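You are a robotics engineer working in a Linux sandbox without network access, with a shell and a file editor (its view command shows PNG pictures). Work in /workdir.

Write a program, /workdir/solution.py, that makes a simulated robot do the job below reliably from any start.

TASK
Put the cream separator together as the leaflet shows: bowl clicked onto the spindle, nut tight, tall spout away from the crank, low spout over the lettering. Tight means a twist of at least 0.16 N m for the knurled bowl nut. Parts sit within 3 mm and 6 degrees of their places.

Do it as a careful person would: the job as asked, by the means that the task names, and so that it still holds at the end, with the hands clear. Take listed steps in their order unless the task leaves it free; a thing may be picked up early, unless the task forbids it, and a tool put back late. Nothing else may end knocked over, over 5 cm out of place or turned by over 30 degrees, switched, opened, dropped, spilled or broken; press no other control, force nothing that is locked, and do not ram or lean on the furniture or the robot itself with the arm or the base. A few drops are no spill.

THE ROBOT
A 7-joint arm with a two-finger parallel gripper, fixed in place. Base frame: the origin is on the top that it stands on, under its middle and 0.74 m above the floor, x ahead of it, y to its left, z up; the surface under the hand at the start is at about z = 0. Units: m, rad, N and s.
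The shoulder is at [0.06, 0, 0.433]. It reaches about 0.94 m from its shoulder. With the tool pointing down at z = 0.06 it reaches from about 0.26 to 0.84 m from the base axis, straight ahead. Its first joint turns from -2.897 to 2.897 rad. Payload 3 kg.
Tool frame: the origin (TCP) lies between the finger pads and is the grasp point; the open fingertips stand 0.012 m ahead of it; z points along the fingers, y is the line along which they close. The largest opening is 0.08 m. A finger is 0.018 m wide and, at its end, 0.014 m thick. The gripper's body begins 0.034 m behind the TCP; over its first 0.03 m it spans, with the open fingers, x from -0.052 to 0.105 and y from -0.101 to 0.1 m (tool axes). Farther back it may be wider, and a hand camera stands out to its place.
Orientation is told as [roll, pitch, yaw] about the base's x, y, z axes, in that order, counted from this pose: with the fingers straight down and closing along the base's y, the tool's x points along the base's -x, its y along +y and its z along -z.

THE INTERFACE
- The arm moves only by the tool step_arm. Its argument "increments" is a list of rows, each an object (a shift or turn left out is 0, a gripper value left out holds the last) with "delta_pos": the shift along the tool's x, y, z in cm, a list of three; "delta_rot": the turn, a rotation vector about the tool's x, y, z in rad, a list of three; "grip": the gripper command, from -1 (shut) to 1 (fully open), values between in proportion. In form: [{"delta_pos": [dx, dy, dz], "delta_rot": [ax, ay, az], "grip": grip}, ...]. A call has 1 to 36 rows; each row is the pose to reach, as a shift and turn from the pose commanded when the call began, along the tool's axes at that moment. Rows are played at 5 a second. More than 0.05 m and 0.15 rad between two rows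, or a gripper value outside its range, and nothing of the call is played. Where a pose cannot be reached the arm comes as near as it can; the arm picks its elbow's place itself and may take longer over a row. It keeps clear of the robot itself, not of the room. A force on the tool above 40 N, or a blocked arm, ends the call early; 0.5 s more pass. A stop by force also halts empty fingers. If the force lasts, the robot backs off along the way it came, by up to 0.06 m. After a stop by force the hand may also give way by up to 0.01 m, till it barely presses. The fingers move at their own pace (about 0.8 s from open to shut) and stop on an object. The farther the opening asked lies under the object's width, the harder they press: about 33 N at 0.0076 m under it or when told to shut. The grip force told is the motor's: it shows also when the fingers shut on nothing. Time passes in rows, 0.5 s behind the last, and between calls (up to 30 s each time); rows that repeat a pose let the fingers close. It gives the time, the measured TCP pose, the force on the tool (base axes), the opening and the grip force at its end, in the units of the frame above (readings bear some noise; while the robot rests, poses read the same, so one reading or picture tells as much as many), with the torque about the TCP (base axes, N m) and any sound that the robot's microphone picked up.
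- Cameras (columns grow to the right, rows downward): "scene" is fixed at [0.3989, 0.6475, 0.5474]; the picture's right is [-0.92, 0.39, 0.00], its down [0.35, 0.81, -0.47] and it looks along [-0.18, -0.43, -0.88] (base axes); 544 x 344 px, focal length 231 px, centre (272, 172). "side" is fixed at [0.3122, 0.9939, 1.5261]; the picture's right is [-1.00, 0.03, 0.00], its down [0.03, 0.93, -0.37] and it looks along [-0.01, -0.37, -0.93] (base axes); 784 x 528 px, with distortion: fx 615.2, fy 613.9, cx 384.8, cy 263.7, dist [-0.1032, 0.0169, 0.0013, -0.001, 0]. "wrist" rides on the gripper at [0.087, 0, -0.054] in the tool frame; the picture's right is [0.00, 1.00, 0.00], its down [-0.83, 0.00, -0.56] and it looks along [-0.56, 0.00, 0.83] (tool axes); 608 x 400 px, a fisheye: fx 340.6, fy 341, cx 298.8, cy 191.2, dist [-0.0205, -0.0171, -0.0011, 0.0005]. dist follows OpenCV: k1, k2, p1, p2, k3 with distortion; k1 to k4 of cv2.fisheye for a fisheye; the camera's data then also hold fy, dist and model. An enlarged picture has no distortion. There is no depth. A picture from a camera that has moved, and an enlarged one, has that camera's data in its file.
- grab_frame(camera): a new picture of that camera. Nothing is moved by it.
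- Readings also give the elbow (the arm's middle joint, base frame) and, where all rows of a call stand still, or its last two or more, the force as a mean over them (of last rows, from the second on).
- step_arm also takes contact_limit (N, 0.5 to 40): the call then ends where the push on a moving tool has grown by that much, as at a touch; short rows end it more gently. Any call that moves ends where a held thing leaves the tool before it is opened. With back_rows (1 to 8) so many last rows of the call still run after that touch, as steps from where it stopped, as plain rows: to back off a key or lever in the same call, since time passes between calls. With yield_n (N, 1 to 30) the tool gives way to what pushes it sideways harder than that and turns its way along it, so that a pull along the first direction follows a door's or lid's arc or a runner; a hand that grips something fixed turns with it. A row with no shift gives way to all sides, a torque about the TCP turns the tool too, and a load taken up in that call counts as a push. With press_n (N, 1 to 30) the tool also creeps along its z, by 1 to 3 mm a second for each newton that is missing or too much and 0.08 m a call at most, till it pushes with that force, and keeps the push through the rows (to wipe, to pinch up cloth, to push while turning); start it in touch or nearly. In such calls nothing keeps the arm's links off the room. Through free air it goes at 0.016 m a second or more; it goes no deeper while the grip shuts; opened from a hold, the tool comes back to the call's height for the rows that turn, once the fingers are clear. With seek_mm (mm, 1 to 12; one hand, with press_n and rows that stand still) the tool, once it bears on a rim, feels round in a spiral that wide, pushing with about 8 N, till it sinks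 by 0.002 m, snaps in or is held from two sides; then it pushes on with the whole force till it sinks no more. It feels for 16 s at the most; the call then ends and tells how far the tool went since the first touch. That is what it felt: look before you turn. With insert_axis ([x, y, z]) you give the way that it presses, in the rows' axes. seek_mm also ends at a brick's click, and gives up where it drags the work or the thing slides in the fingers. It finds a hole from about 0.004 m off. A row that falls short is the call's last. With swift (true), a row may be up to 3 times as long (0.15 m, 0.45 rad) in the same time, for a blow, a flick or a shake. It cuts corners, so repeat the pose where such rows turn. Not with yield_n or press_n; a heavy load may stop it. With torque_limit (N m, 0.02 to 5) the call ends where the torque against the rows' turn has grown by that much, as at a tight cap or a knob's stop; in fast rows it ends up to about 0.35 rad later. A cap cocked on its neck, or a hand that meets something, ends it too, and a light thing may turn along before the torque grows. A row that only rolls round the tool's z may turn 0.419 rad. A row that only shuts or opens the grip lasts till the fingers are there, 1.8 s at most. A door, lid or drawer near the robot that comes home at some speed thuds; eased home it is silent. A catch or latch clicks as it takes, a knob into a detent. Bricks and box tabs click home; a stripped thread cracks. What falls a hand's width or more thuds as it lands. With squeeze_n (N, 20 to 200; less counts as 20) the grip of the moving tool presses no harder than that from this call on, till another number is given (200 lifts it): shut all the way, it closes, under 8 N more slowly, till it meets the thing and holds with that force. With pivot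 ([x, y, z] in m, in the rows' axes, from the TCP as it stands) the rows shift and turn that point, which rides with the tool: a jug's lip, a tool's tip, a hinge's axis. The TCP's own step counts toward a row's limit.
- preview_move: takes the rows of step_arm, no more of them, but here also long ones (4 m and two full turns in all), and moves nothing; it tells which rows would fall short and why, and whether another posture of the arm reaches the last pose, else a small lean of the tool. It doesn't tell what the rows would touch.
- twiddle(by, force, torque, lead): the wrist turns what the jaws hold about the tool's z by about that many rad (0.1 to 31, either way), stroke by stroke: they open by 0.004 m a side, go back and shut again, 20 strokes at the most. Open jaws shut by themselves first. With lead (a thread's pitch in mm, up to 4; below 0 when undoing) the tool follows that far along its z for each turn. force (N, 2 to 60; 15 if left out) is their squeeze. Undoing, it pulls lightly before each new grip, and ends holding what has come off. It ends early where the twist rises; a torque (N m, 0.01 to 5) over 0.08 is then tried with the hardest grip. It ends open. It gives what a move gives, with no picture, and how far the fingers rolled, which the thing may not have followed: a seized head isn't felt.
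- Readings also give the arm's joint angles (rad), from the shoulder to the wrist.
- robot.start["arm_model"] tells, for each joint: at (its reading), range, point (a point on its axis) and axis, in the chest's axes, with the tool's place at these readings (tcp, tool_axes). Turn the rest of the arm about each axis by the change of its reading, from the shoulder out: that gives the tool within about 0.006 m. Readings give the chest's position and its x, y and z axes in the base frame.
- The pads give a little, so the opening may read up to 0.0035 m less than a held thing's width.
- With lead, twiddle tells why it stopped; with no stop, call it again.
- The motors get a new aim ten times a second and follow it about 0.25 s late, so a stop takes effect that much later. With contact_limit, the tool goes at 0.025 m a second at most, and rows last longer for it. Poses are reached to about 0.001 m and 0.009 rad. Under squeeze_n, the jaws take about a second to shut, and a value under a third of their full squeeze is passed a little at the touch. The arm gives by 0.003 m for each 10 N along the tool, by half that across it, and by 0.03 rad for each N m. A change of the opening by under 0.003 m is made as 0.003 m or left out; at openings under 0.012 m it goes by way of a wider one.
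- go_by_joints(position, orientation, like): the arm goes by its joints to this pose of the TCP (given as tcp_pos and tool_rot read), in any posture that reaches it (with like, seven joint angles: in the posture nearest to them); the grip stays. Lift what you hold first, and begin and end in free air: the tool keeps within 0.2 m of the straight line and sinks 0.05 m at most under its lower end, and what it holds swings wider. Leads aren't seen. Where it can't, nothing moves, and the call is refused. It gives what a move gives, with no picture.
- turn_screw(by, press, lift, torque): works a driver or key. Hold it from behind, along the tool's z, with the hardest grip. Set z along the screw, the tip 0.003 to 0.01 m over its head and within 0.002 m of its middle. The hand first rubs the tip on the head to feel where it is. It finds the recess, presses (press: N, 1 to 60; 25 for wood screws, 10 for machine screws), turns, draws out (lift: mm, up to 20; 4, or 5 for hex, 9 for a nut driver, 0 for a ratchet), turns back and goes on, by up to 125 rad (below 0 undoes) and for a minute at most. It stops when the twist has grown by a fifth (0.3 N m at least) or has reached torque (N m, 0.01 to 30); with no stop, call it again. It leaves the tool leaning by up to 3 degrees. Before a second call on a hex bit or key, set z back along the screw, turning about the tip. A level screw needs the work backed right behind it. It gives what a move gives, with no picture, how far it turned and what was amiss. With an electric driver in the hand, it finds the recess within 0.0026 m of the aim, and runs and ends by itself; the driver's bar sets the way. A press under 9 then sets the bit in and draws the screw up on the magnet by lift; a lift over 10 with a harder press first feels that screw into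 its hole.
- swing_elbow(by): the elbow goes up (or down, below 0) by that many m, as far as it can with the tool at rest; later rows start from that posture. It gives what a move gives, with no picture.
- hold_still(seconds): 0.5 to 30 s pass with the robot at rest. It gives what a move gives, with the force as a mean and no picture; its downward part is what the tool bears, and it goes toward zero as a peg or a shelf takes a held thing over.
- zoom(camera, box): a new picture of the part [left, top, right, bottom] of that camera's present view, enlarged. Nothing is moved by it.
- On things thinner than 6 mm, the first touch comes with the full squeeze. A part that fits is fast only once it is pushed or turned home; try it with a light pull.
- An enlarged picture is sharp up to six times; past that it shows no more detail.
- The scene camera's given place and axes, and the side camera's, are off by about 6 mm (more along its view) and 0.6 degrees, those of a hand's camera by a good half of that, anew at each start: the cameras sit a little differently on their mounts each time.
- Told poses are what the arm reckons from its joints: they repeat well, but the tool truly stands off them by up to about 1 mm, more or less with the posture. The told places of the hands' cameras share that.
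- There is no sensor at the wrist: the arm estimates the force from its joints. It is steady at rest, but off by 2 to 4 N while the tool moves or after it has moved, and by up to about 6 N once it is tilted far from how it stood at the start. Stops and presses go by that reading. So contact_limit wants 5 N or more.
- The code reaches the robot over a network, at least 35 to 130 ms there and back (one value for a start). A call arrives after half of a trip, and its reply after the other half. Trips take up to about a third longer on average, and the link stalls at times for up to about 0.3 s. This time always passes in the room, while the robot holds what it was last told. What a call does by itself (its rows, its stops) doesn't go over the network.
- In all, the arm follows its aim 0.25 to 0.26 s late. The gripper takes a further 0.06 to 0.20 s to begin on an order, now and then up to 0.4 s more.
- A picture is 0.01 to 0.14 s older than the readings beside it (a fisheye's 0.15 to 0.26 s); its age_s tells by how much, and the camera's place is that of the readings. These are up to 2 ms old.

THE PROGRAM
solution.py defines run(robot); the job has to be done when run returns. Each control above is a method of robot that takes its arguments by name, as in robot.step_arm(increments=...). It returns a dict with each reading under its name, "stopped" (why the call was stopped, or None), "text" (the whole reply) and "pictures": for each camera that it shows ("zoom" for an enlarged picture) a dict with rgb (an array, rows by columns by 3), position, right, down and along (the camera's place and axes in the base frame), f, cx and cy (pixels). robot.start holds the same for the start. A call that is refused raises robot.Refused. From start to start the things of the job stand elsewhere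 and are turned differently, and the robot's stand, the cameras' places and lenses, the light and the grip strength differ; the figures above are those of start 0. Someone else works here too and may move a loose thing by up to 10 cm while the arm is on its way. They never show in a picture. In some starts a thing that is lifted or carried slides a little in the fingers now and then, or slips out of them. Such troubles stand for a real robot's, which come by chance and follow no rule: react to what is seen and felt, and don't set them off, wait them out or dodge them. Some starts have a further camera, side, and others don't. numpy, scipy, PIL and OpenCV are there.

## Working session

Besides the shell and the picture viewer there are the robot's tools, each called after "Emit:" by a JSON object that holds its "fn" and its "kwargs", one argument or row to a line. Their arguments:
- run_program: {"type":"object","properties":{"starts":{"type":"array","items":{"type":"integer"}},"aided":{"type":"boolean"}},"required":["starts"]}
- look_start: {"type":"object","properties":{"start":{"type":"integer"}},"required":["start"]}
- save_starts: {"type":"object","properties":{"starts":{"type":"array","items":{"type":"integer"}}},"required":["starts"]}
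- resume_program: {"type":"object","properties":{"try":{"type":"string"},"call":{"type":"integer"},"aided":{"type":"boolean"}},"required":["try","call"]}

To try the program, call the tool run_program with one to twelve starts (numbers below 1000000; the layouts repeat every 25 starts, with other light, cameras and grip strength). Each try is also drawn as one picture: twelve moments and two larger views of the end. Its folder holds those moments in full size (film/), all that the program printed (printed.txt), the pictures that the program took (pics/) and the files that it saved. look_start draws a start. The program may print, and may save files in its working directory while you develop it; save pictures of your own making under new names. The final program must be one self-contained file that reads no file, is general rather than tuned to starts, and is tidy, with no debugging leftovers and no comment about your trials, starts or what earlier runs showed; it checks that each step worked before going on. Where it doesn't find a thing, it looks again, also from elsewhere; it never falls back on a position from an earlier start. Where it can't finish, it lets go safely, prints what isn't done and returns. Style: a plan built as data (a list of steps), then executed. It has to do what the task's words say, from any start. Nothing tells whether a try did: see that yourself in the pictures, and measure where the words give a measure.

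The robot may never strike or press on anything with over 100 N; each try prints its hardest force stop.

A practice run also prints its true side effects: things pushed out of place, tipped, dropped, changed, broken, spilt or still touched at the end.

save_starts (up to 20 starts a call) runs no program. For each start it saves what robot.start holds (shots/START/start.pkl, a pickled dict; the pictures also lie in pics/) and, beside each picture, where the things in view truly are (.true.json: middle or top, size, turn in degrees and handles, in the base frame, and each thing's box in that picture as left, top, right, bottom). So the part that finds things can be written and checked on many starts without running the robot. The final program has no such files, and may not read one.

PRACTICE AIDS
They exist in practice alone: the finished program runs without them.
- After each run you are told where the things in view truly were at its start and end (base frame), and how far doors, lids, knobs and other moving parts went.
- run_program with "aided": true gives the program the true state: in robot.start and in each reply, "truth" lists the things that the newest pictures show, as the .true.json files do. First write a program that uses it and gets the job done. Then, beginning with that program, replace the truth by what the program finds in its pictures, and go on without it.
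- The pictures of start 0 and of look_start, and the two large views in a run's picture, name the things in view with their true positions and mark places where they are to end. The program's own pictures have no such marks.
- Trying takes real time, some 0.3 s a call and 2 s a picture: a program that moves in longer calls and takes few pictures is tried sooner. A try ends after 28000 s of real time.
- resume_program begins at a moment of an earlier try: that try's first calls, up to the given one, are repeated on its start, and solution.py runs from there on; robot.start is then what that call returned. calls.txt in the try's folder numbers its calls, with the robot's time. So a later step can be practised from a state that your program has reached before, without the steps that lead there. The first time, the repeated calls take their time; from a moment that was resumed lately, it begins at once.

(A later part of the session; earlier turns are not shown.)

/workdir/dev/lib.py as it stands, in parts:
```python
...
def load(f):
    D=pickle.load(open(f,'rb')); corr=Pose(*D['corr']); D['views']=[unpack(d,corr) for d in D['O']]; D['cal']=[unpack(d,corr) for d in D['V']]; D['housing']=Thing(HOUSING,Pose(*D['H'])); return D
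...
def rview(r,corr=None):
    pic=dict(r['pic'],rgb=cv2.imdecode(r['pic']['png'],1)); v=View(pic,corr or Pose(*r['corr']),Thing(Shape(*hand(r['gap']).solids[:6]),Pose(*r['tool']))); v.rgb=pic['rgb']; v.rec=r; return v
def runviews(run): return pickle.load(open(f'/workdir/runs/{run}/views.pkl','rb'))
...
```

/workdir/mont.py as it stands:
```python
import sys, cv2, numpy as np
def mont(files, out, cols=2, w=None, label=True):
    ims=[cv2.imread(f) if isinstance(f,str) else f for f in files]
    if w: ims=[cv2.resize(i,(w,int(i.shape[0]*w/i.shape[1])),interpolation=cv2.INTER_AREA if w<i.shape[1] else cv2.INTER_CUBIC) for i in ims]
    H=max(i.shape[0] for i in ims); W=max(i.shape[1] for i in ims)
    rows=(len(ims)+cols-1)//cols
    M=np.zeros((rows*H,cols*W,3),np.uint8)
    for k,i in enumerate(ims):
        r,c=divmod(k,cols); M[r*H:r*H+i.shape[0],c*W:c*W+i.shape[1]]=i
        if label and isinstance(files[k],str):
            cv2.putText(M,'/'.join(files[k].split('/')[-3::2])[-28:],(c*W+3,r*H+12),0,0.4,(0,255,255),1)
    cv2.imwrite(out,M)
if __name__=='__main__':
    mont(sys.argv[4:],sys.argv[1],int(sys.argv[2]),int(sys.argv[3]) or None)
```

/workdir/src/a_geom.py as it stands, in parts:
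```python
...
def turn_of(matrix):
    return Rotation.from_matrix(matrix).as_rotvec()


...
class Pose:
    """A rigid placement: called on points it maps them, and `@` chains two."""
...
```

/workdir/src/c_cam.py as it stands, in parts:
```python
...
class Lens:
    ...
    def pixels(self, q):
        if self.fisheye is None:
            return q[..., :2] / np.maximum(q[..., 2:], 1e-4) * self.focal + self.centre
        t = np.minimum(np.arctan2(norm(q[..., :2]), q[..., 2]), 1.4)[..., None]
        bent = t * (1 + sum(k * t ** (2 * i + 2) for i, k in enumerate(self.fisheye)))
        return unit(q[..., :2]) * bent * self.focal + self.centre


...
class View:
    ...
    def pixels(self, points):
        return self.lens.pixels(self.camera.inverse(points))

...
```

```bash
cd /workdir && cat src/h_plan.py src/i_grasp.py dev/hooks.py dev/lib.py dev/brief.sh
```

```text
# ---------------------------------------------------------------- the plan

@dataclass(frozen=True)
class Grip:
    """Where the pads bear on a part, in mm: at `height` on its axis, or on a wall `out` from it."""
    height: float
    width: float
    depths: tuple = (0,)     # how far ahead of the TCP that place may lie
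    lean: float = 0.0        # the most that the fingers may lean from the part's axis, in degrees
    out: float = 0.0
    flare: float = 0.0       # how far that wall leans outward, in degrees
    play: float = 8.0        # room left for each pad on the way in
    slack: float = 3.0       # and on the way out

    @property
    def opening(self):
        return min(80, self.width + 2 * self.play) * MM

    @property
    def release(self):
        return (self.width + 2 * self.slack) * MM


@dataclass(frozen=True)
class Step:
    """One picture of the leaflet: a part, what it is centred on, and its foot's height (mm) above the mat."""
    name: str
    shape: Shape
    grip: Grip
    onto: Shape
    seat: float
    entry: float             # its foot's height where it first meets the others
    slide: float = 0.0       # how far above its seat it may be let go
    yaw: float = None        # degrees from the crank, for a spout
    finish: str = None


COLLAR = Grip(20.5, 26, (8.3,), lean=15)
PLAN = [
    Step("bowl bottom", BOWL, Grip(92, 15.8, (0,), lean=60, play=10), HOUSING, 96.5, 125, finish="click"),
    Step("distributor", DISTRIBUTOR, Grip(19, 26, (7,), lean=15), BOWL, 102.3, 222.5, slide=75),
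    *(Step(f"disc {k + 1}", DISC, COLLAR, BOWL, 112 + 10 * k, 222.5, slide=70) for k in range(6)),
    Step("top disc", TOP_DISC, COLLAR, BOWL, 172, 222.5, slide=30),
    Step("hood", HOOD, Grip(104.2, 32, (8.7,), lean=45), BOWL, 102.3, 222.5, slide=10),
    Step("nut", NUT, Grip(8, 31, (6, 2, 9), lean=45), BOWL, 210.2, 222.5, finish="tighten"),
    Step("tall spout", TALL_SPOUT, Grip(80, 4, (5,), lean=15, out=47.9), HOUSING, 118.3, 226, yaw=180),
    Step("low spout", LOW_SPOUT, Grip(33, 4, (4,), lean=15, out=47.9), TALL_SPOUT, 198.2, 226, yaw=-90),
    Step("float chamber", CHAMBER, Grip(29, 58, (3,), lean=15), LOW_SPOUT, 232.2, 240),
    Step("float", FLOAT, Grip(20, 12, (7,), lean=15, slack=1.6), CHAMBER, 242.2, 272, slide=8),
    Step("tank", TANK, Grip(60, 4, (4,), lean=15, out=62.5, flare=7.1), CHAMBER, 262.5, 272),
    Step("stopper", STOPPER, Grip(70, 22, (2, 6, 9), lean=60, play=6), TANK, 274.5, 289),
]


# ---------------------------------------------------------------- choosing how to hold

COLUMN = np.r_[0, 0.008, 0.018, np.arange(0.03, 0.36, 0.03)]
STEEPEST = math.radians(62)


def squared_up(thing):
    """A round thing's pose spun so that its x axis lies the way it leans."""
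    if not thing.shape.round:
        return thing
    axis = thing.pose.axis
    return thing.at(Pose(thing.pose.p, turn(UP * bearing(axis)) @ turn([0, thing.pose.tilt, 0])))


def holds(grip):
    """Tool poses in the part's axes, each with a cost for being less than ideal."""
    leans = np.radians(np.arange(-grip.lean, grip.lean + 1, 15))
    for spin, lean, depth, side in itertools.product(circle(24), leans, grip.depths, (1, -1) if grip.out else (0,)):
        place = turn(UP * spin) @ [0, side * grip.out, grip.height]
        R = turn(UP * spin) @ turn([-side * math.radians(grip.flare), 0, 0]) @ turn([0, lean, 0]) @ TOOL_DOWN
        yield Pose((place - depth * R[:, 2]) * MM, R), 3 * abs(lean) + 0.3 * grip.depths.index(depth)


def crowding(clearance):
    return (max(0, 0.014 - clearance) / 0.004) ** 2 if clearance > 1.5 * MM else np.inf


def cheapest(options, cost_of, good):
    """The least (cost, result) among the options, each a (least possible cost, ...) tuple."""
    best = np.inf, None
    for least, *option in sorted(options, key=lambda option: option[0]):
        if least >= best[0]:
            break
        cost, result = cost_of(*option, best[0] - least)
        if least + cost < best[0]:
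            best = least + cost, result
        if best[0] < least + good:
            break
    return best


@dataclass
class Berth:
    """The poses in which a part may be set down, how far above them it may be let go,
    the steepest that the fingers may then stand, and the room that they should have."""
    poses: list
    slide: float = 0.0
    steepest: float = STEEPEST
    clearance: float = 3 * MM


class Planner:
    """Finds tool poses that the arm can reach and that keep the hand clear."""

    def __init__(self, kinematics, scene):
        self.kinematics, self.scene = kinematics, scene

    def awkwardness(self, tool):
        """A quick guess at how much the wrist is strained."""
        outward = heading(self.kinematics.azimuth(tool.p))
        level = swing(tool.axis, -UP) @ tool.R @ TOOL_DOWN
        roll = abs(wrap(bearing(level[:, 0]) - bearing(outward) - math.pi / 4))
        return 0.1 * roll + 3 * max(0, roll - 2.2) + 1.5 * angle_between(tool.axis, -UP) ** 2

    def strain(self, tool, others):
        """The cost of the arm's posture, there and a little above."""
        joints = self.kinematics.solve(tool)
        if joints is None or self.kinematics.solve(tool.shifted(UP * 0.1), joints) is None:
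            return np.inf
        points = self.kinematics.forward(joints)[1]
        forearm = np.linspace(points[3], points[5], 6)
        if min(other.distance(forearm).min() for other in others) < 0.085:
            return np.inf
        margin = np.minimum(joints - self.kinematics.low, self.kinematics.high - joints)[[4, 5, 6]].min()
        return 8 * max(0, 0.4 - margin) + 2 * abs(joints[2]) + 3 * max(0, 0.25 - joints[5])

    def pick_cost(self, part, grip, hold, limit):
        tool = part.pose @ hold
        gripper, others = Thing(hand(grip.opening), tool), self.scene.things(part)
        if self.scene.height(gripper.sketch) < MM or room(gripper, [part], COLUMN[:7]) < MM:
            return np.inf
        cost = crowding(room(gripper, others, COLUMN))
        return cost + self.strain(tool, others) if cost < limit else np.inf

    def place(self, part, grip, hold, berth):
        """The cost of the best way to set a part so held in the berth, and the part's pose at release."""
        others = self.scene.things(part)

        def cost_of(pose, limit):
            for rise in np.arange(0, berth.slide + MM, 0.004):
                tool = (pose @ hold).shifted(UP * rise)
                gripper = Thing(hand(grip.release), tool)
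                clearance = room(gripper, others, COLUMN[:8])
                if clearance > (berth.clearance if rise < berth.slide - 0.003 else MM) and self.scene.height(gripper.sketch) > MM:
                    cost = crowding(clearance + 0.004) + 20 * rise
                    return cost + (self.strain(tool, others) if cost < limit else 0), pose.shifted(UP * rise)
            return np.inf, None

        return cheapest([(self.awkwardness(pose @ hold), pose) for pose in berth.poses
                         if angle_between((pose @ hold).axis, -UP) < berth.steepest], cost_of, 0.3 + 20 * berth.slide)

    def grasp(self, part, grip, berth):
        """The cost of the best way to take the part to the berth, and the tool's pose in the part's axes."""
        def cost_of(hold, limit):
            cost = self.pick_cost(part, grip, hold, limit)
            return cost + (self.place(part, grip, hold, berth)[0] if cost < limit else 0), hold

        options = [(cost + self.awkwardness(part.pose @ hold), hold) for hold, cost in holds(grip)
                   if angle_between((part.pose @ hold).axis, -UP) < STEEPEST]
        return cheapest(options, cost_of, 1.0 + 20 * berth.slide)

    def way_out(self, part, gripper):
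        """The sideways shift, if any is needed, after which the part comes up from under its neighbours."""
        others, rises = self.scene.things(part), np.arange(0.004, 0.2, 0.006)
        enough = min(2 * MM, room(part, others) - MM)

        def cost_of(shift, limit):
            stations = [UP * 0.002 + shift * k for k in (0.33, 0.67, 1)]
            clearance = min(room(part.shifted(shift), others, rises), room(gripper.shifted(shift), others, COLUMN),
                            *(room(thing.shifted(by), others) + MM for by in stations for thing in (part, gripper)))
            return max(0, 0.005 - clearance), shift

        if room(part, others, rises) > enough:
            return np.zeros(3)
        shifts = [length * heading(angle) for length in (0, 0.01, 0.02, 0.03, 0.045) for angle in circle(12 if length else 1)]
        return cheapest([(0.02 * norm(shift), shift) for shift in shifts], cost_of, 1e-6)[1]

    def parking(self, part):
        """A berth on a free stretch of the mat, from which the part is easily taken up again."""
        scene = self.scene
        spots = scene.spots(scene.mat.pose([0, -0.035, 0]), 0.37, 0.11, 0.02)
        others = np.concatenate([thinned(thing.cloud, 300) for thing in scene.things(part)])
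        free = np.array([norm((others - spot)[:, :2]).min() for spot in spots])
        spot = spots[np.argmax(np.minimum(free, 0.13) - 0.3 * abs(norm(spots) - 0.5) - 0.05 * norm(spots - part.middle))]
        if part.shape.rests[0] == 0:
            poses = [upright(spot, yaw) for yaw in circle(12)]
        else:
            poses = [resting(part.shape, part.shape.rests[0], self.kinematics.azimuth(spot) + yaw).shifted(spot)
                     for yaw in np.radians([-60, -30, 0, 30, 60])]
        return Berth(poses, 0.008)


# ======== development hooks (never part of the final file)
import pickle, time, os, traceback
np.set_printoptions(precision=3, suppress=True, linewidth=200)
NAME = {v: k for k, v in list(globals().items()) if isinstance(v, Shape)}
TRUE = {'copper distributor':DISTRIBUTOR,'skimming disc':DISC,'brass top disc':TOP_DISC,'bowl hood':HOOD,'tall milk spout':TALL_SPOUT,'low cream spout':LOW_SPOUT,'float chamber':CHAMBER,'copper float':FLOAT,'milk tank':TANK,'tank stopper':STOPPER,'bowl bottom':BOWL}
LOG = dict(calls=0, views=[], truth=None, t0=time.time(), job=None)
def f1(v): return '[' + ' '.join(f'{x:.1f}' for x in v) + ']'
def desc(t):
    if t is None: return 'None'
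    F = LOG['job'].scene.mat.pose if LOG['job'].scene else Pose()
    s = f"{NAME.get(t.shape)} {f1(F.inverse(t.pose.p)*1000)} tilt {math.degrees(t.pose.tilt):.1f} yaw {math.degrees(wrap(t.pose.yaw-F.yaw)):.0f} s{t.score:.2f}"
    c = t.pose(t.shape.middle + [0.029 if t.shape in (TALL_SPOUT, LOW_SPOUT) else 0, 0, 0])
    xs = [x for x in LOG['truth'] or [] if TRUE.get(x['name']) is t.shape]
    if xs:
        x = min(xs, key=lambda x: norm(c - x['centre'])); s += f" err {f1((c - x['centre'])*1000)} true tilt {x['tilt']}"
    return s
class Proxy:
    def __init__(s, robot): s.r = robot; s.start = robot.start; s.Refused = robot.Refused
    def __getattr__(s, name):
        def call(**kw):
            LOG['calls'] += 1
            r = getattr(s.r, name)(**kw)
            if r.get('truth') is not None: LOG['truth'] = r['truth']
            if name not in ('zoom', 'grab_frame', 'preview_move'):
                now = tool_pose(r); cmd = LOG.get('cmd')
                if name == 'step_arm' and cmd and not r['stopped']:
                    row = kw['increments'][-1]; cmd = cmd @ Pose(np.array(row.get('delta_pos', [0,0,0]))/100, turn(row.get('delta_rot', [0,0,0])))
                elif name == 'go_by_joints': cmd = tool_pose(dict(tcp_pos=kw['position'], tool_rot=kw['orientation']))
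                else: cmd = now
                LOG['cmd'] = cmd; E = f"e{f1((now.p-cmd.p)*1000)}r{norm(turn_of(now.R@cmd.R.T))*1000:.0f}"
                F = LOG['job'].scene.mat.pose if LOG['job'] and LOG['job'].scene else Pose()
                opt = {k: v for k, v in kw.items() if k not in ('increments', 'position', 'orientation', 'like')}
                extra = [l for l in r['text'].split('\n') if l.split(':')[0] not in ('mean force','mean moment','clock','tcp_pos','tool_rot','force','moment','finger_gap','finger_force','joint angles','elbow','chest position','chest axes','stops so far',"joints allow a turn about the tool's z of")]
                if not LOG.get('quiet'): print(f"    #{LOG['calls']} {name[:4]}{len(kw.get('increments', ''))} {opt or ''} t{r['clock']} p{f1(F.inverse(r['tcp_pos'])*1000)} {E} j{'%.2f,%.2f'%(r['joint angles'][2],r['joint angles'][4])} F{f1(r['force'])} g{r['finger_gap']*1000:.1f}/{r['finger_force']:.0f} {' '.join(extra).replace('the force on the tool changed by as much as was asked','touch').split('; the commanded pose')[0]}")
            return r
        return call
_vi = View.__init__
def _init(self, picture, corr, grip):
    _vi(self, picture, corr, grip); self.rgb = picture['rgb']; self.call = LOG['calls']
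    small = {k: v for k, v in picture.items() if k != 'rgb'}; small['png'] = cv2.imencode('.png', picture['rgb'])[1]
    LOG['views'].append(dict(call=LOG['calls'], pic=small, corr=(corr.p, corr.R), tool=(grip.pose.p, grip.pose.R), gap=LOG['job'].arm.gap, truth=LOG['truth'])); self.rec = LOG['views'][-1]
View.__init__ = _init
def draw(v, t, others=()):
    im = (255*(v.rgb[..., ::-1]/255.)**0.8).astype(np.uint8).copy(); P, T = v.outline(t, others)
    if len(P):
        for u, s in zip(v.pixels(P), v.agreement(P, v.normals(P, T), 0.35*MM)): cv2.circle(im, (int(u[0]*8), int(u[1]*8)), 9, (0,255,0) if s > 0.5 else (255,0,255), -1, cv2.LINE_AA, 3)
    cv2.putText(im, f"{v.call} {NAME.get(t.shape)} {t.score:.2f}", (4, 20), 0, 0.7, (0,255,255), 2)
    cv2.imwrite(f"o{v.call:03d}_{NAME.get(t.shape)}.jpg", im)
pk = lambda t: t and (NAME[t.shape], t.pose.p, t.pose.R, t.score)
up = lambda t: t and Thing(globals()[t[0]], Pose(t[1], t[2]), t[3])
_fit = fit
def fit(thing, views, doubt, others=()):
    t = _fit(thing, views, doubt, others); who = traceback.extract_stack(limit=2)[0].name
    if who not in ('search', 'take_stock', '<genexpr>', 'calibrate', '<lambda>'):
        print(f"  {who}@{views[-1].call}: {desc(t)} moved {f1((t.middle-thing.middle)*1000)}"); draw(views[-1], t, others)
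        views[-1].rec.setdefault('fits', []).append(dict(who=who, prior=pk(thing), result=pk(t), doubt=doubt, others=[pk(o) for o in others]))
    return t
def traced(cls, name, show):
    old = getattr(cls, name)
    def new(self, *a, **k):
        t0 = time.time(); r = old(self, *a, **k); print(f"  {name} ({time.time()-t0:.1f}s): {show(self, r, *a)}"); return r
    setattr(cls, name, new)
traced(Job, 'find_housing', lambda j, r: f"{j.scene.mat.pose.p} {j.scene.mat.pose.yaw:.3f} corr {f1(j.arm.correction.p*1000)} {f1(turn_of(j.arm.correction.R)*1000)}")
traced(Job, 'survey', lambda j, r, *a: '\n     ' + '\n     '.join(desc(t) for t in j.scene.fixtures[1:] + j.scene.loose))
traced(Job, 'look_round', lambda j, r, *a: ' | '.join(desc(t) for t in j.scene.loose if norm((t.middle-a[0])[:2]) < 0.16))
traced(Planner, 'grasp', lambda p, r, part, *a: f"cost {r[0]:.1f} " + (f"lean {math.degrees(angle_between(r[1].axis, -UP)):.0f} tool tilt {math.degrees(angle_between((part.pose@r[1]).axis, -UP)):.0f}" if r[1] else ''))
def state(j):
    s = j.scene
    return dict(calls=LOG['calls'], corr=(j.arm.correction.p, j.arm.correction.R), fixtures=[pk(t) for t in s.fixtures], stack=[pk(t) for t in s.stack], loose=[pk(t) for t in s.loose], mat=pk(s.mat), start=LOG['start'])
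STATES = {}
_ji = Job.__init__
def _jinit(self, robot): LOG['job'] = self; _ji(self, robot)
Job.__init__ = _jinit
_fp = Job.fit_part
def _fit_part(self, step):
    k = PLAN.index(step); STATES[k] = state(self); LOG['fails'] = 0
    print(f"== {k} {step.name} after call {LOG['calls']} real {time.time()-LOG['t0']:.0f}s")
    if k >= STOP: raise SystemExit
    return _fp(self, step)
Job.fit_part = _fit_part
_run = run
def run(robot):
    robot = Proxy(robot); LOG['truth'] = robot.start.get('truth')
    try:
        if RESUME:
            S = pickle.load(open(f'/workdir/runs/{RESUME[0]}/states.pkl', 'rb'))[RESUME[1]]; now = robot.start
            robot.start = LOG['start'] = S['start']; job = Job(robot); LOG['calls'] = S['calls']
            job.arm.reading = now; job.arm.aim = job.arm.pose; job.arm.correction = Pose(*S['corr'])
            job.scene = s = Scene(up(S['mat'])); job.planner = Planner(job.kinematics, s)
            s.fixtures, s.stack, s.loose = ([up(t) for t in S[k]] for k in ('fixtures', 'stack', 'loose'))
            if 'hack' in globals(): hack(job)
            for step in PLAN[RESUME[1]:]: job.fit_part(step)
        else:
            LOG['start'] = {k: v for k, v in robot.start.items() if k != 'truth'}; _run(robot)
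    except SystemExit: pass
    except Exception: print(traceback.format_exc()[-900:])
    finally:
        pickle.dump(STATES, open('states.pkl', 'wb')); pickle.dump(LOG['views'], open('views.pkl', 'wb'))
        print('-' * 2000 + f"done real {time.time()-LOG['t0']:.0f}s")
import glob,pickle,sys,time
sys.path.insert(0,'/workdir')
for f in sorted(glob.glob('/workdir/src/*.py')): exec(compile(open(f).read(),f,'exec'))
from mont import mont
np.set_printoptions(precision=3,suppress=True,linewidth=170)
def mkview(pic,corr=Pose(),gap=0.08):
    MOUNT=Pose([0.0866,0,-0.0536],np.array([[0,1,0],[-0.8276,0,-0.5613],[-0.5613,0,0.8276]]).T)
    v=View(pic,corr,Thing(hand(gap),told_camera(pic)@MOUNT.inverse)); v.rgb=pic['rgb']; 
    v.gripper=Thing(Shape(*hand(gap).solids[:7]),v.gripper.pose)
    return v
def overlay(v,things,others=(),r=1.2,gamma=0.8):
    im=(255*(v.rgb[...,::-1]/255.)**gamma).astype(np.uint8).copy()
    for t in things:
        P,T=v.outline(t,[o for o in others if o is not t])
        if not len(P): continue
        a=v.agreement(P,v.normals(P,T),0.35*MM)
        for u,s in zip(v.pixels(P),a): cv2.circle(im,(int(u[0]*8),int(u[1]*8)),int(r*8),(0,255,0) if s>0.5 else (255,0,255),-1,cv2.LINE_AA,3)
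    return im
def tune(make,x,pose,vs,steps=(3,1.5,0.7,0.3),names=None,others=()):
    x=np.array(x,float)
    for st in steps:
        f=lambda x: rate(Thing(make(x),pose),vs,others,tolerance=max(st*0.5,0.25)*MM)
        best=f(x)
        for it in range(4):
            imp=False
            for i in range(len(x)):
                for d in (-st,st):
                    y=x.copy(); y[i]+=d; s=f(y)
                    if s>best+1e-4: best,x,imp=s,y,True
            if not imp: break
    print(np.round(x,1),round(best,3)); return x
NAMES={'copper distributor':DISTRIBUTOR,'skimming disc':DISC,'brass top disc':TOP_DISC,'bowl hood':HOOD,'tall milk spout':TALL_SPOUT,'low cream spout':LOW_SPOUT,'float chamber':CHAMBER,'copper float':FLOAT,'milk tank':TANK,'tank stopper':STOPPER,'bowl bottom':BOWL,'nut':NUT,'holder':HOLDER,'leaflet':LEAFLET,'housing':HOUSING}
NAME={v:k for k,v in NAMES.items()}
def centre(t): return t.pose(t.shape.middle+[0.029 if t.shape in (TALL_SPOUT,LOW_SPOUT) else 0,0,0])
def vs_truth(t,truth):
    c=[x for x in truth if x['name']==NAME[t.shape]]
    if not c: return None
    x=min(c,key=lambda x:norm(np.array(x['centre'])-centre(t)))
    return (centre(t)-x['centre'])*1000,math.degrees(t.pose.tilt)-x['tilt']
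def unpack(d,corr):
    v=View(d['pic'],corr,Thing(Shape(*hand(0.08).solids[:6]),Pose(*d['tool']))); v.rgb=d['pic']['rgb']; return v
def load(f):
    D=pickle.load(open(f,'rb')); corr=Pose(*D['corr']); D['views']=[unpack(d,corr) for d in D['O']]; D['cal']=[unpack(d,corr) for d in D['V']]; D['housing']=Thing(HOUSING,Pose(*D['H'])); return D
SH={k:v for k,v in list(globals().items()) if isinstance(v,Shape)}
up=lambda t: t and Thing(SH[t[0]],Pose(t[1],t[2]),t[3])
def rview(r,corr=None):
    pic=dict(r['pic'],rgb=cv2.imdecode(r['pic']['png'],1)); v=View(pic,corr or Pose(*r['corr']),Thing(Shape(*hand(r['gap']).solids[:6]),Pose(*r['tool']))); v.rgb=pic['rgb']; v.rec=r; return v
def runviews(run): return pickle.load(open(f'/workdir/runs/{run}/views.pkl','rb'))
def runstates(run): return pickle.load(open(f'/workdir/runs/{run}/states.pkl','rb'))
#!/bin/bash
# brief.sh RUN... : troubles, force stops and odd things per run
for r in "$@"; do echo "#### $r"; awk '/^== /{step=$0; next} /^[a-z][a-z0-9 ]*: /||/Trouble|Error|Refused/||/exceed|blocked|heard|fell short|left the/{ if(step!=""){print step; step=""} print substr($0,1,230)}' runs/$r/printed.txt | uniq -c | sed 's/^ *1 //'; done
```

```bash
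cd /workdir && cat src/j_job.py
```

```text
# ---------------------------------------------------------------- doing it

class Job:
    def __init__(self, robot):
        self.arm = Arm(robot)
        self.kinematics = self.arm.kinematics
        self.scene = self.planner = None
        self.held = None                     # the part between the pads, placed in tool axes
        self.astray = None                   # a part that has left the hand and has not been seen since

    @property
    def carried(self):
        return self.held.at(self.arm.pose @ self.held.pose)

    @property
    def wanted(self):
        """The shapes that should be loose on the table."""
        return [step.shape for step in PLAN[len(self.scene.stack) - 1:]] + [HOLDER]

    # ----- getting about

    def glide(self, *goals, **options):
        """Moves the tool; says whether it was stopped, and notices a part that leaves the hand."""
        stopped = self.arm.glide(*goals, **options)
        if self.held and self.arm.gap < 0.6 * self.arm.closed_on:
            self.astray, self.held = self.carried, None
            raise Trouble("it slipped out of the fingers")
        return stopped

    def move(self, goal):
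        """Up, across and down again, no higher than needed to pass everything."""
        arm, others = self.arm, self.scene.things()
        start, joints = arm.aim, self.kinematics.solve(goal)
        if joints is None:
            raise Trouble("a pose is out of the arm's reach")
        load = [Thing(hand(round(arm.gap, 2)), Pose())] + ([self.held] if self.held else [])
        for height in np.arange(min(start.p[2], goal.p[2]), 0.65, 0.025):
            ends = [self.kinematics.solve(pose.shifted(UP * max(0, height - pose.p[2])), near)
                    for pose, near in ((start, arm.joints), (goal, joints))]
            if ends[0] is None or ends[1] is None:
                continue
            path = [self.kinematics.forward(q)[0] for q in np.linspace(*ends, 2 + int(abs(ends[1] - ends[0]).max() / 0.1))]
            swept = (thing.at(pose @ thing.pose) for pose in path for thing in load)
            if all(min(self.scene.height(thing.sketch), room(thing, others)) > 0.018 for thing in swept):
                break
        else:
            raise Trouble("no clear way for the hand")
        self.glide(*path, goal)
        if not self.settle(goal):
            self.glide(arm.pose.shifted(UP * max(0, 0.5 - arm.pose.p[2])))
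            arm.travel(goal.shifted(UP * max(0, 0.5 - goal.p[2])))
            if self.glide(goal) or not self.settle(goal):
                raise Trouble("the arm falls short of a pose")

    def settle(self, goal):
        """Takes up what is left between the tool and the goal; says whether it got there."""
        for _ in range(3):
            miss = apart(goal, self.arm.pose)
            if miss < 0.003 or miss > 0.03:
                break
            self.glide(goal)
        return miss < 0.005

    def rise(self, by, **options):
        self.glide(self.arm.aim.shifted(UP * by), **options)

    # ----- looking

    def over(self, point, height):
        """The tool pose for looking down on the table round the point."""
        slant = math.atan2(max(0.03, norm(point[:2]) - 0.52), height)
        return self.arm.aimed(point, height / math.cos(slant), self.kinematics.azimuth(point), 0.47 - slant, 0.47)

    def view_over(self, point, half=None, height=0.52):
        self.move(self.over(point, height))
        return self.arm.look(point, half) if half else self.arm.look()

    def find_housing(self):
        """Finds the housing, and from several sides of it the true seat of the camera."""
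        arm, first = self.arm, self.kinematics.azimuth(self.arm.pose.p)
        arm.set_gap(0.08)
        for azimuth in first + np.array([0, -0.5, 0.5, -1, 1]):
            arm.travel(self.over(0.5 * heading(azimuth), 0.6))
            housing = housing_in(arm.look())
            if housing and housing.score > 0.55:
                break
        else:
            raise Trouble("the housing is not to be seen")
        views = []
        for distance, yaw, tilt, off in ((0.34, -1.5, 0.55, 0.45), (0.35, -1.2, 0, 0.6), (0.31, 0, 0.3, 0.3), (0.48, 0.3, 0, 0.35),
                                         (0.35, 1.5, 0, 0.6), (0.33, 1.5, 0.55, 0.7), (0.32, 3.1, -0.1, 0.4)):
            pose = arm.aimed(housing.middle, distance, self.kinematics.azimuth(housing.middle) + yaw, tilt, off)
            if self.kinematics.solve(pose) is not None:
                arm.travel(pose)
                views.append(arm.look(housing.cloud, 0.015))
        doubt = spread(0.006, 0.005, 0.015, 0.03)
        housing = max((housing.at(upright(housing.pose.p, housing.pose.yaw + yaw)) for yaw in circle(4)),
                      key=lambda turned: sum(fit(turned, [view], doubt).score for view in views[::2]))
        arm.correction, housing = calibrate(housing, views)
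        self.scene = Scene(housing)
        self.planner = Planner(self.kinematics, self.scene)

    def find_leaflet(self):
        frame = self.scene.mat.pose
        self.arm.travel(self.over(frame([0.36, 0.26, 0.05]), 0.5))
        view = self.arm.look()
        spots = self.scene.spots(frame([0.38, 0.22, 0]), 0.2, 0.12, 0.006) * [1, 1, 0]
        guesses = distinct(scan(LEAFLET, 0, frame.yaw + np.arange(-0.5, 0.5, 0.04), view, spots, 0.004), 5)
        self.scene.fixtures.append(max((fit(guess, [view], spread(0.006, 0.003, 0.01, 0.04)) for guess in guesses),
                                       key=lambda thing: thing.score))

    def survey(self, stations=(0.44, 0.22, 0, -0.22, -0.44), height=0.52):
        """Looks along the whole table for the loose parts."""
        frame = self.scene.mat.pose
        self.arm.set_gap(0.08)
        views = [self.view_over(frame([x, 0.02, 0]), 0.27, height) for x in stations]
        self.scene.take_stock(self.wanted, views, self.scene.spots(frame([0, 0.04, 0]), 0.62, 0.28))

    def look_round(self, point):
        """Looks for what has moved near the point."""
        self.rise(0.03)
        self.arm.set_gap(0.08)
        view = self.view_over(point * [1, 1, 0], 0.2, 0.46)
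        self.scene.take_stock(self.wanted, [view], self.scene.spots(point, 0.16, 0.16))

    def inspect(self, thing):
        """The thing as seen from where the hand is now; None where too little of it is in view."""
        others, view = self.scene.things(thing), self.arm.look(thing.sketch, 0.02)
        if len(view.outline(thing, others)[0]) < 40:
            return None
        seen = fit(thing, [view], spread(0.004, 0.003, 0.06, 0.05), others)
        if seen.score < 0.6:
            seen = max(seen, fit(thing, [view], spread(0.01, 0.005, 0.15, 0.2), others), key=lambda t: t.score)
        seen.score -= max(0, colour_miss(seen, [view], others) - 0.25)
        return like_spun(seen, thing)

    def in_hand(self, *more):
        """Measures how the part sits between the pads; gives the view, which also takes in further points."""
        tool, part = self.arm.pose, self.carried
        view = self.arm.look(np.vstack([part.sketch, *more]), 0.02)
        slips = [np.r_[size * axis, 0, 0, 0] for size, axis in zip((0.002, 0.0005, 0.002), tool.R.T)]
        twists = [size * np.r_[np.cross(axis, part.middle - tool.p), axis] for size, axis in zip((0.02, 0.08, 0.03), tool.R.T)]
        doubt = np.array(slips + twists)
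        seen = fit(part, [view], doubt, self.scene.stack)
        if seen.score < 0.65:
            seen = max(seen, fit(part, [view], 3 * doubt, self.scene.stack), key=lambda t: t.score)
        self.held = seen.at(tool.inverse @ like_spun(seen, part).pose)
        return view

    # ----- taking a part

    def look_closely(self, part, gripper):
        """Corrects the places of the part and of what stands close to it or to the gripper."""
        scene = self.scene
        near = [thing for thing in scene.loose if thing is not part
                and min(room(gripper, [thing], COLUMN[:5]), room(part, [thing]) + 0.008) < 0.015]
        for thing in near + [part]:
            seen = self.inspect(thing)
            if seen and seen.score > 0.45:
                seen = scene.update(thing, seen)
            elif thing is part or seen and seen.score < 0.2:
                scene.loose.remove(thing)
                scene.mirages.append(thing)
                self.look_round(thing.middle)
                raise Trouble("things are not where they were")
        return seen

    def approach(self, step):
        """Hovers over a part for the step; gives it, and the tool's pose on it for the seat or else for a new hold."""
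        scene, planner, grip = self.scene, self.planner, step.grip
        if not scene.loose_like(step.shape):
            self.survey(np.linspace(-0.5, 0.5, 6), 0.46)
        if not scene.loose_like(step.shape):
            raise Trouble("it is not to be seen")
        for part in sorted(scene.loose_like(step.shape), key=lambda thing: -thing.score):
            for second_look in (False, True, True):
                part = scene.update(part, squared_up(part))
                hold = planner.grasp(part, grip, self.berth(step))[1] or planner.grasp(part, grip, planner.parking(part))[1]
                if second_look and not hold:
                    break
                self.arm.set_gap(grip.opening if hold else 0.08)
                if hold:
                    tool = part.pose @ hold
                    self.move(tool.shifted(UP * (part.cloud[:, 2].max() + 0.045 - tool.p[2])))
                else:
                    tool = upright(part.middle) @ Pose(R=TOOL_DOWN)
                    self.move(self.over(part.middle, 0.3))
                part = self.look_closely(part, Thing(hand(grip.opening), tool))
                if hold and planner.pick_cost(part, grip, hold, np.inf) < np.inf:
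                    return part, hold
        raise Trouble("there is no room for the hand round it")

    def pick(self, step):
        arm, grip = self.arm, step.grip
        part, hold = self.approach(step)
        tool = part.pose @ hold
        self.glide(tool.shifted((arm.aim.p - tool.p) * UP), tool.shifted(UP * 0.022))
        if not self.lower(tool, 0.002):
            self.look_round(part.middle)
            raise Trouble("the fingers met something on the way down")
        shift = self.planner.way_out(part, Thing(hand(grip.width * MM), tool))
        arm.close()
        if not -0.004 < arm.gap - grip.width * MM < 0.003 or arm.gap < MM:
            arm.set_gap(grip.opening)
            self.look_round(part.middle)
            raise Trouble("the fingers did not close on it as they should")
        self.scene.loose.remove(part)
        self.held = part.at(hold.inverse)
        if shift.any():
            self.glide(arm.aim.shifted(UP * 0.002), arm.aim.shifted(UP * 0.002 + shift), pace=0.005)
        self.rise(0.04, pace=0.014)
        self.in_hand()

    # ----- setting a part down

    def base(self, step):
        return next(thing for thing in self.scene.stack if thing.shape is step.onto)

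    def seat(self, step, base=None):
        housing, base = self.scene.stack[0].pose, (base or self.base(step)).pose
        mouth = base(UP * (housing.p[2] + step.entry * MM - base.p[2]))
        return upright([*mouth[:2], housing.p[2] + step.seat * MM], housing.yaw + math.radians(step.yaw or 0))

    def berth(self, step, yaws=None):
        yaws = [0] if step.yaw is not None else circle(12) if yaws is None else yaws
        return Berth([self.seat(step) @ upright([0, 0, 0], yaw) for yaw in yaws], step.slide * MM,
                     0.1 if step.finish == "tighten" else STEEPEST + 0.1, step.grip.slack * MM)

    def holding(self, pose):
        """The tool's pose that puts the held part at this one."""
        return pose @ self.held.pose.inverse

    def lower(self, goal, within, beyond=0.0):
        """Goes down gently to the goal, or to a touch `beyond` it; says whether the tool got within so much."""
        for _ in range(5):
            before = self.arm.pose.p[2]
            self.glide(goal.shifted(-UP * beyond), contact_limit=6)
            if self.arm.pose.p[2] < goal.p[2] + within:
                return True
            if self.arm.pose.p[2] > before - 0.001:
                break
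        return False

    def let_go(self, grip):
        self.astray, self.held = self.carried, None
        self.arm.set_gap(grip.release)
        self.rise(0.055, pace=0.02)
        self.arm.set_gap(0.07)

    def park(self, grip):
        """Sets the held part down on a free stretch of the mat."""
        goal = self.planner.place(self.held, grip, self.held.pose.inverse, self.planner.parking(self.carried))[1]
        if goal is None:
            raise Trouble("no way to set it down")
        self.move(self.holding(goal.shifted(UP * 0.025)))
        self.in_hand()
        self.lower(self.holding(goal), 0.002, 0.003)
        self.let_go(grip)
        self.scene.loose.append(self.astray)
        self.astray = None

    def line_up(self, step):
        """Holds the part over its seat; gives the pose at which to let go, or None if the hold does not allow it."""
        yaws = None
        for _ in range(4):
            goal = self.planner.place(self.held, step.grip, self.held.pose.inverse, self.berth(step, yaws))[1]
            if goal is None:
                if yaws is None:
                    return None
                yaws = None
                continue
            seat, base = self.seat(step), self.base(step)
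            yaws = [goal.yaw - seat.yaw]
            over = goal.shifted(UP * (seat.p[2] + (step.entry - step.seat + 20) * MM - goal.p[2]))
            self.move(self.holding(over))
            view = self.in_hand(base.sketch[base.sketch[:, 2] > over.p[2] - 0.04])
            seen = fit(base, [view], spread(0.001, 0.0004, 0.002, 0.002), [self.carried] + self.scene.stack[len(self.scene.stack):])
            print("  base", f1((self.seat(step, seen).p - seat.p) * 1000), round(seen.score, 2))
            if apart(self.carried.pose, over) < 0.006:
                return goal
        raise Trouble("it will not stay still in the fingers")

    def insert(self, step, goal):
        """Lowers the lined-up part to the goal."""
        seat = self.seat(step)
        above = goal.shifted(UP * (seat.p[2] + (step.entry - step.seat + 5) * MM - goal.p[2]))
        self.glide(self.holding(above))
        if step.finish == "tighten":
            goal = above.shifted(-UP * 0.006)
        within = 0.012 if step.finish == "click" else 0.0025
        if not self.lower(self.holding(goal), within, 0.003 if step.finish or goal.p[2] < seat.p[2] + MM else 0):
            self.in_hand()
            if self.carried.pose.p[2] > goal.p[2] + within:
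                self.glide(self.holding(above))
                raise Trouble("it does not go down")

    def click(self, step):
        for force in (15, 25, 36):
            if "snap" not in self.arm.heard and "click" not in self.arm.heard:
                self.glide(self.holding(self.carried.pose.shifted(-UP * 0.02)), contact_limit=force)

    def tighten(self, step):
        for _ in range(6):
            if self.arm.do("twiddle", by=25, force=20, torque=0.25, lead=2):
                break

    def place(self, step):
        goal = self.line_up(step)
        if goal is None:
            return self.park(step.grip)
        self.arm.heard = ""
        self.insert(step, goal)
        if step.finish:
            getattr(self, step.finish)(step)
        self.let_go(step.grip)

    def account_for(self, step):
        """Finds out where the part went that left the hand: onto its seat, or elsewhere."""
        scene, part, seat = self.scene, self.astray, self.seat(step)
        self.astray = None
        if norm((part.middle - seat.p)[:2]) > 0.1:
            return self.look_round(part.middle)
        seated = part.at(upright(seat.p, part.pose.yaw if step.yaw is None else seat.yaw))
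        views, rim = [], part.shape.bounds[1][1]
        for yaw in (None, 0.0, 1.2):
            if yaw is not None:
                self.move(self.arm.aimed(seated.middle, 0.25, self.kinematics.azimuth(seat.p) + yaw))
            views.append(self.arm.look(np.vstack([seated.sketch, part.sketch]), 0.02))
            seen = max((fit(guess, views, spread(0.0015, 0.004, 0.03, 0.05), scene.stack) for guess in (seated, part)),
                       key=lambda thing: thing.score)
            off = seated.pose.inverse @ seen.pose
            print("  seat", desc(seen), "off", f1(off.p * 1000)); draw(views[-1], seen, scene.stack)
            if (seen.score > 0.5 and norm(off.p[:2]) < 0.0028 and -0.005 < off.p[2] < 0.0022
                    and off.tilt < min(0.08, 0.0018 / rim) and (step.yaw is None or abs(off.yaw) < 0.06)):
                return scene.stack.append(seen)
        if seen.score > 0.5 and off.p[2] > -0.005:
            scene.loose.append(seen)
            raise Trouble("it does not sit right")
        self.look_round(part.middle)
        raise Trouble("it is not on its seat")

    def fit_part(self, step):
        """Works at the step till the part is seen on its seat."""
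        done = len(self.scene.stack) + 1
        for _ in range(12):
            try:
                if not self.held and not self.astray:
                    self.pick(step)
                if self.held:
                    self.place(step)
                if self.astray:
                    self.account_for(step)
            except Trouble as trouble:
                print(f"{step.name}: {trouble}")
            if len(self.scene.stack) == done:
                return
        raise Trouble("it would not go on")


def run(robot):
    job = Job(robot)
    job.find_housing()
    job.find_leaflet()
    job.survey()
    for step in PLAN:
        job.fit_part(step)
    job.rise(0.1)
```

```bash
cd /workdir && ls runs | tail -30 && ls data | head -30 && grep -c "^    #" runs/016_start4/printed.txt && grep "^==" runs/016_start4/printed.txt && tail -c 2600 runs/016_start4/printed.txt | head -c 700; tail -3 runs/016_start4/calls.txt
```

```text
006_start14
006_start2
006_start3
006_start4
006_start6
006_start7
006_start8
006_start9
007_start1
007_start8
008_start1
009_start1
009_start8
010_start4
011_start4
012_start4
013_start4
014_start4
015_start4
016_start2
016_start4
016_start5
017_start0
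018_start4
019_start2
020_start10
020_start11
020_start12
020_start13
020_start2
found0.pkl
found1.pkl
found2.pkl
s0.pkl
s1.pkl
s14.pkl
s2.pkl
s3.pkl
s4.pkl
s6.pkl
s7.pkl
s8.pkl
s9.pkl
269
== 0 bowl bottom after call 36 real 148s
== 1 distributor after call 55 real 238s
== 2 disc 1 after call 80 real 403s
== 3 disc 2 after call 96 real 479s
== 4 disc 3 after call 112 real 532s
== 5 disc 4 after call 131 real 616s
== 6 disc 5 after call 147 real 663s
== 7 disc 6 after call 178 real 758s
== 8 top disc after call 195 real 806s
== 9 hood after call 214 real 879s
== 10 nut after call 237 real 990s
== 11 tall spout after call 258 real 1796s
== 12 low spout after call 274 real 1864s
== 13 float chamber after call 292 real 1918s
== 14 float after call 308 real 1968s
== 15 tank after call 326 real 2018s
== 16 stopper after call 344 real 2068s
1.9 0.8] g22.1/42 stopped in row 1: touch
    #360 step1  t774.5 p[-1.1 1.4 346.6] e[0.0 0.1 -0.1]r8 F[0.1 2.0 0.3] g28.1/0 
    #361 step3  t775.6 p[-1.3 1.1 402.1] e[-0.0 -0.3 0.4]r8 F[0.7 1.7 -1.4] g28.1/0 
    #362 step1  t776.8 p[-1.3 1.1 401.9] e[-0.0 -0.3 0.2]r0 F[1.0 1.8 -1.1] g70.3/0 
  seat STOPPER [0.3 -1.6 273.2] tilt 0.5 yaw -67 s0.76 err [1.8 -0.8 -3.3] true tilt 0 off [0.9 0.0 -1.3]
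    #364 step3  t778.3 p[-0.8 1.4 501.8] e[0.2 0.3 0.1]r1 F[1.0 1.7 -0.5] g70.3/0 
------------------------------------------------------------------------------------------------------------------------------------------------------------------------------------------------------------------------362 776.8 s step_arm
363 776.8 s zoom
364 778.3 s step_arm
```

```bash
cd /workdir && cat > tmp/p1.py <<'E'
exec(open('/workdir/dev/lib.py').read())
fs=[]
for s in (2,10,11):
    V=runviews(f'020_start{s}')
    for i,r in enumerate(V[-2:]):
        v=rview(r); f=f'tmp/fz{s}_{i}.png'; cv2.imwrite(f,(255*(v.rgb[...,::-1]/255.)**0.6).astype(np.uint8)); fs.append(f); print(s,r['gap'],v.rgb.shape,v.lens.focal,v.lens.centre, r['corr'][0]*1000, turn_of(r['corr'][1])*1000)
mont('tmp/m.png',2,750,fs) if False else None
print(fs)
E
python3 tmp/p1.py && python3 mont.py tmp/m.png 2 750 tmp/fz2_0.png tmp/fz2_1.png tmp/fz11_0.png tmp/fz11_1.png
```

```text
2 0.0801 (608, 608, 3) [310.1 310.1] [333.8 219.1] [ 4.671 -0.608 -4.239] [ 4.195  2.749 -4.338]
2 0.0303 (608, 608, 3) [534.1 534.1] [346.1 107.7] [ 4.671 -0.608 -4.239] [ 4.195  2.749 -4.338]
10 0.08 (608, 608, 3) [316.2 316.2] [307.7 228.6] [ 0.257  1.743 -6.831] [ 0.347  4.122 -3.683]
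10 0.0298 (608, 608, 3) [545.4 545.4] [309.5 119.2] [ 0.257  1.743 -6.831] [ 0.347  4.122 -3.683]
11 0.0801 (608, 608, 3) [291.1 291.1] [295.7 230.7] [-1.126  0.553  0.753] [ 3.063 -3.892  0.947]
11 0.0299 (608, 608, 3) [505.5 505.5] [291.4 124.6] [-1.126  0.553  0.753] [ 3.063 -3.892  0.947]
['tmp/fz2_0.png', 'tmp/fz2_1.png', 'tmp/fz10_0.png', 'tmp/fz10_1.png', 'tmp/fz11_0.png', 'tmp/fz11_1.png']
```

View /workdir/tmp/m.png

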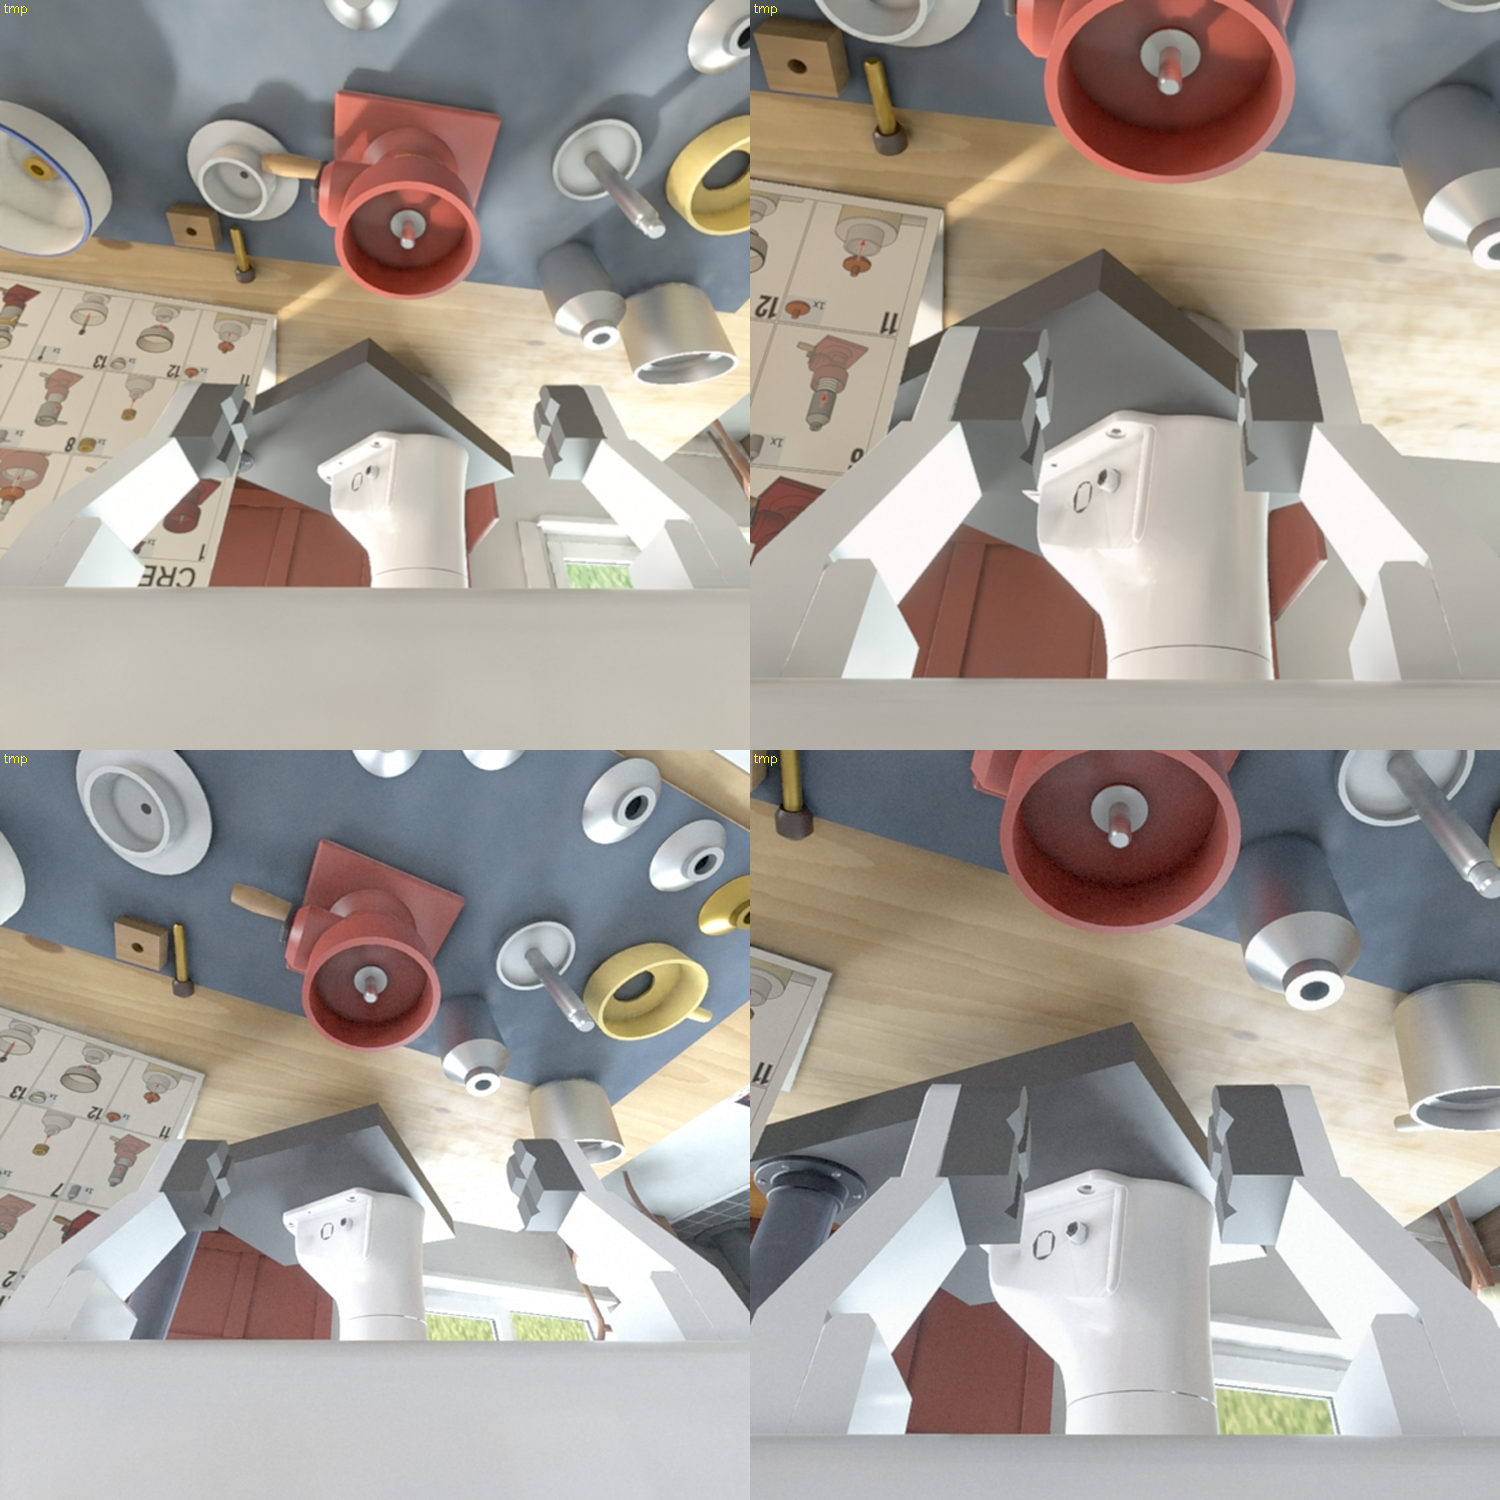

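```bash
cd /workdir && ls runs/020_start10 && python3 - <<'E'
exec(open('/workdir/dev/lib.py').read())
C=pickle.load(open('runs/020_start10/cal.pkl','rb')); print(type(C), {k:(type(v)) for k,v in C.items()} if isinstance(C,dict) else C)
V=runviews('020_start10'); print([(r['call'],r['gap']) for r in V])
ims=[]
for s in (10,12,13):
    V=runviews(f'020_start{s}'); v=rview(V[-1]); T=Pose(*V[-1]['tool'])
    c=v.pixels(T(np.array([0,0,0.002]))).astype(int)
    im=(255*(v.rgb[...,::-1]/255.)**0.6).astype(np.uint8)[c[1]-100:c[1]+110, c[0]-220:c[0]+220]
    ims.append(cv2.resize(im,None,fx=2.6,fy=2.6,interpolation=cv2.INTER_CUBIC))
cv2.imwrite('tmp/m.png',np.vstack(ims))
E
```

```text
cal.pkl
calls.txt
film
film.png
pics
printed.txt
solution.py
views.pkl
<class 'tuple'> ((array([0.251, 0.363, 0.012]), array([[-0.71 , -0.704,  0.   ],
       [ 0.704, -0.71 ,  0.   ],
       [ 0.   ,  0.   ,  1.   ]])), (array([ 0.   ,  0.002, -0.007]), array([[ 1.   ,  0.004,  0.004],
       [-0.004,  1.   , -0.   ],
       [-0.004,  0.   ,  1.   ]])), (array([ 0.086, -0.   , -0.053]), array([[ 0.   , -0.826, -0.564],
       [ 1.   ,  0.002, -0.002],
       [ 0.002, -0.564,  0.826]])))
[(3, 0.08), (5, 0.08), (7, 0.08), (9, 0.08), (11, 0.08), (13, 0.08), (15, 0.08), (17, 0.08), (19, 0.08), (21, 0.08), (23, 0.0298)]
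```

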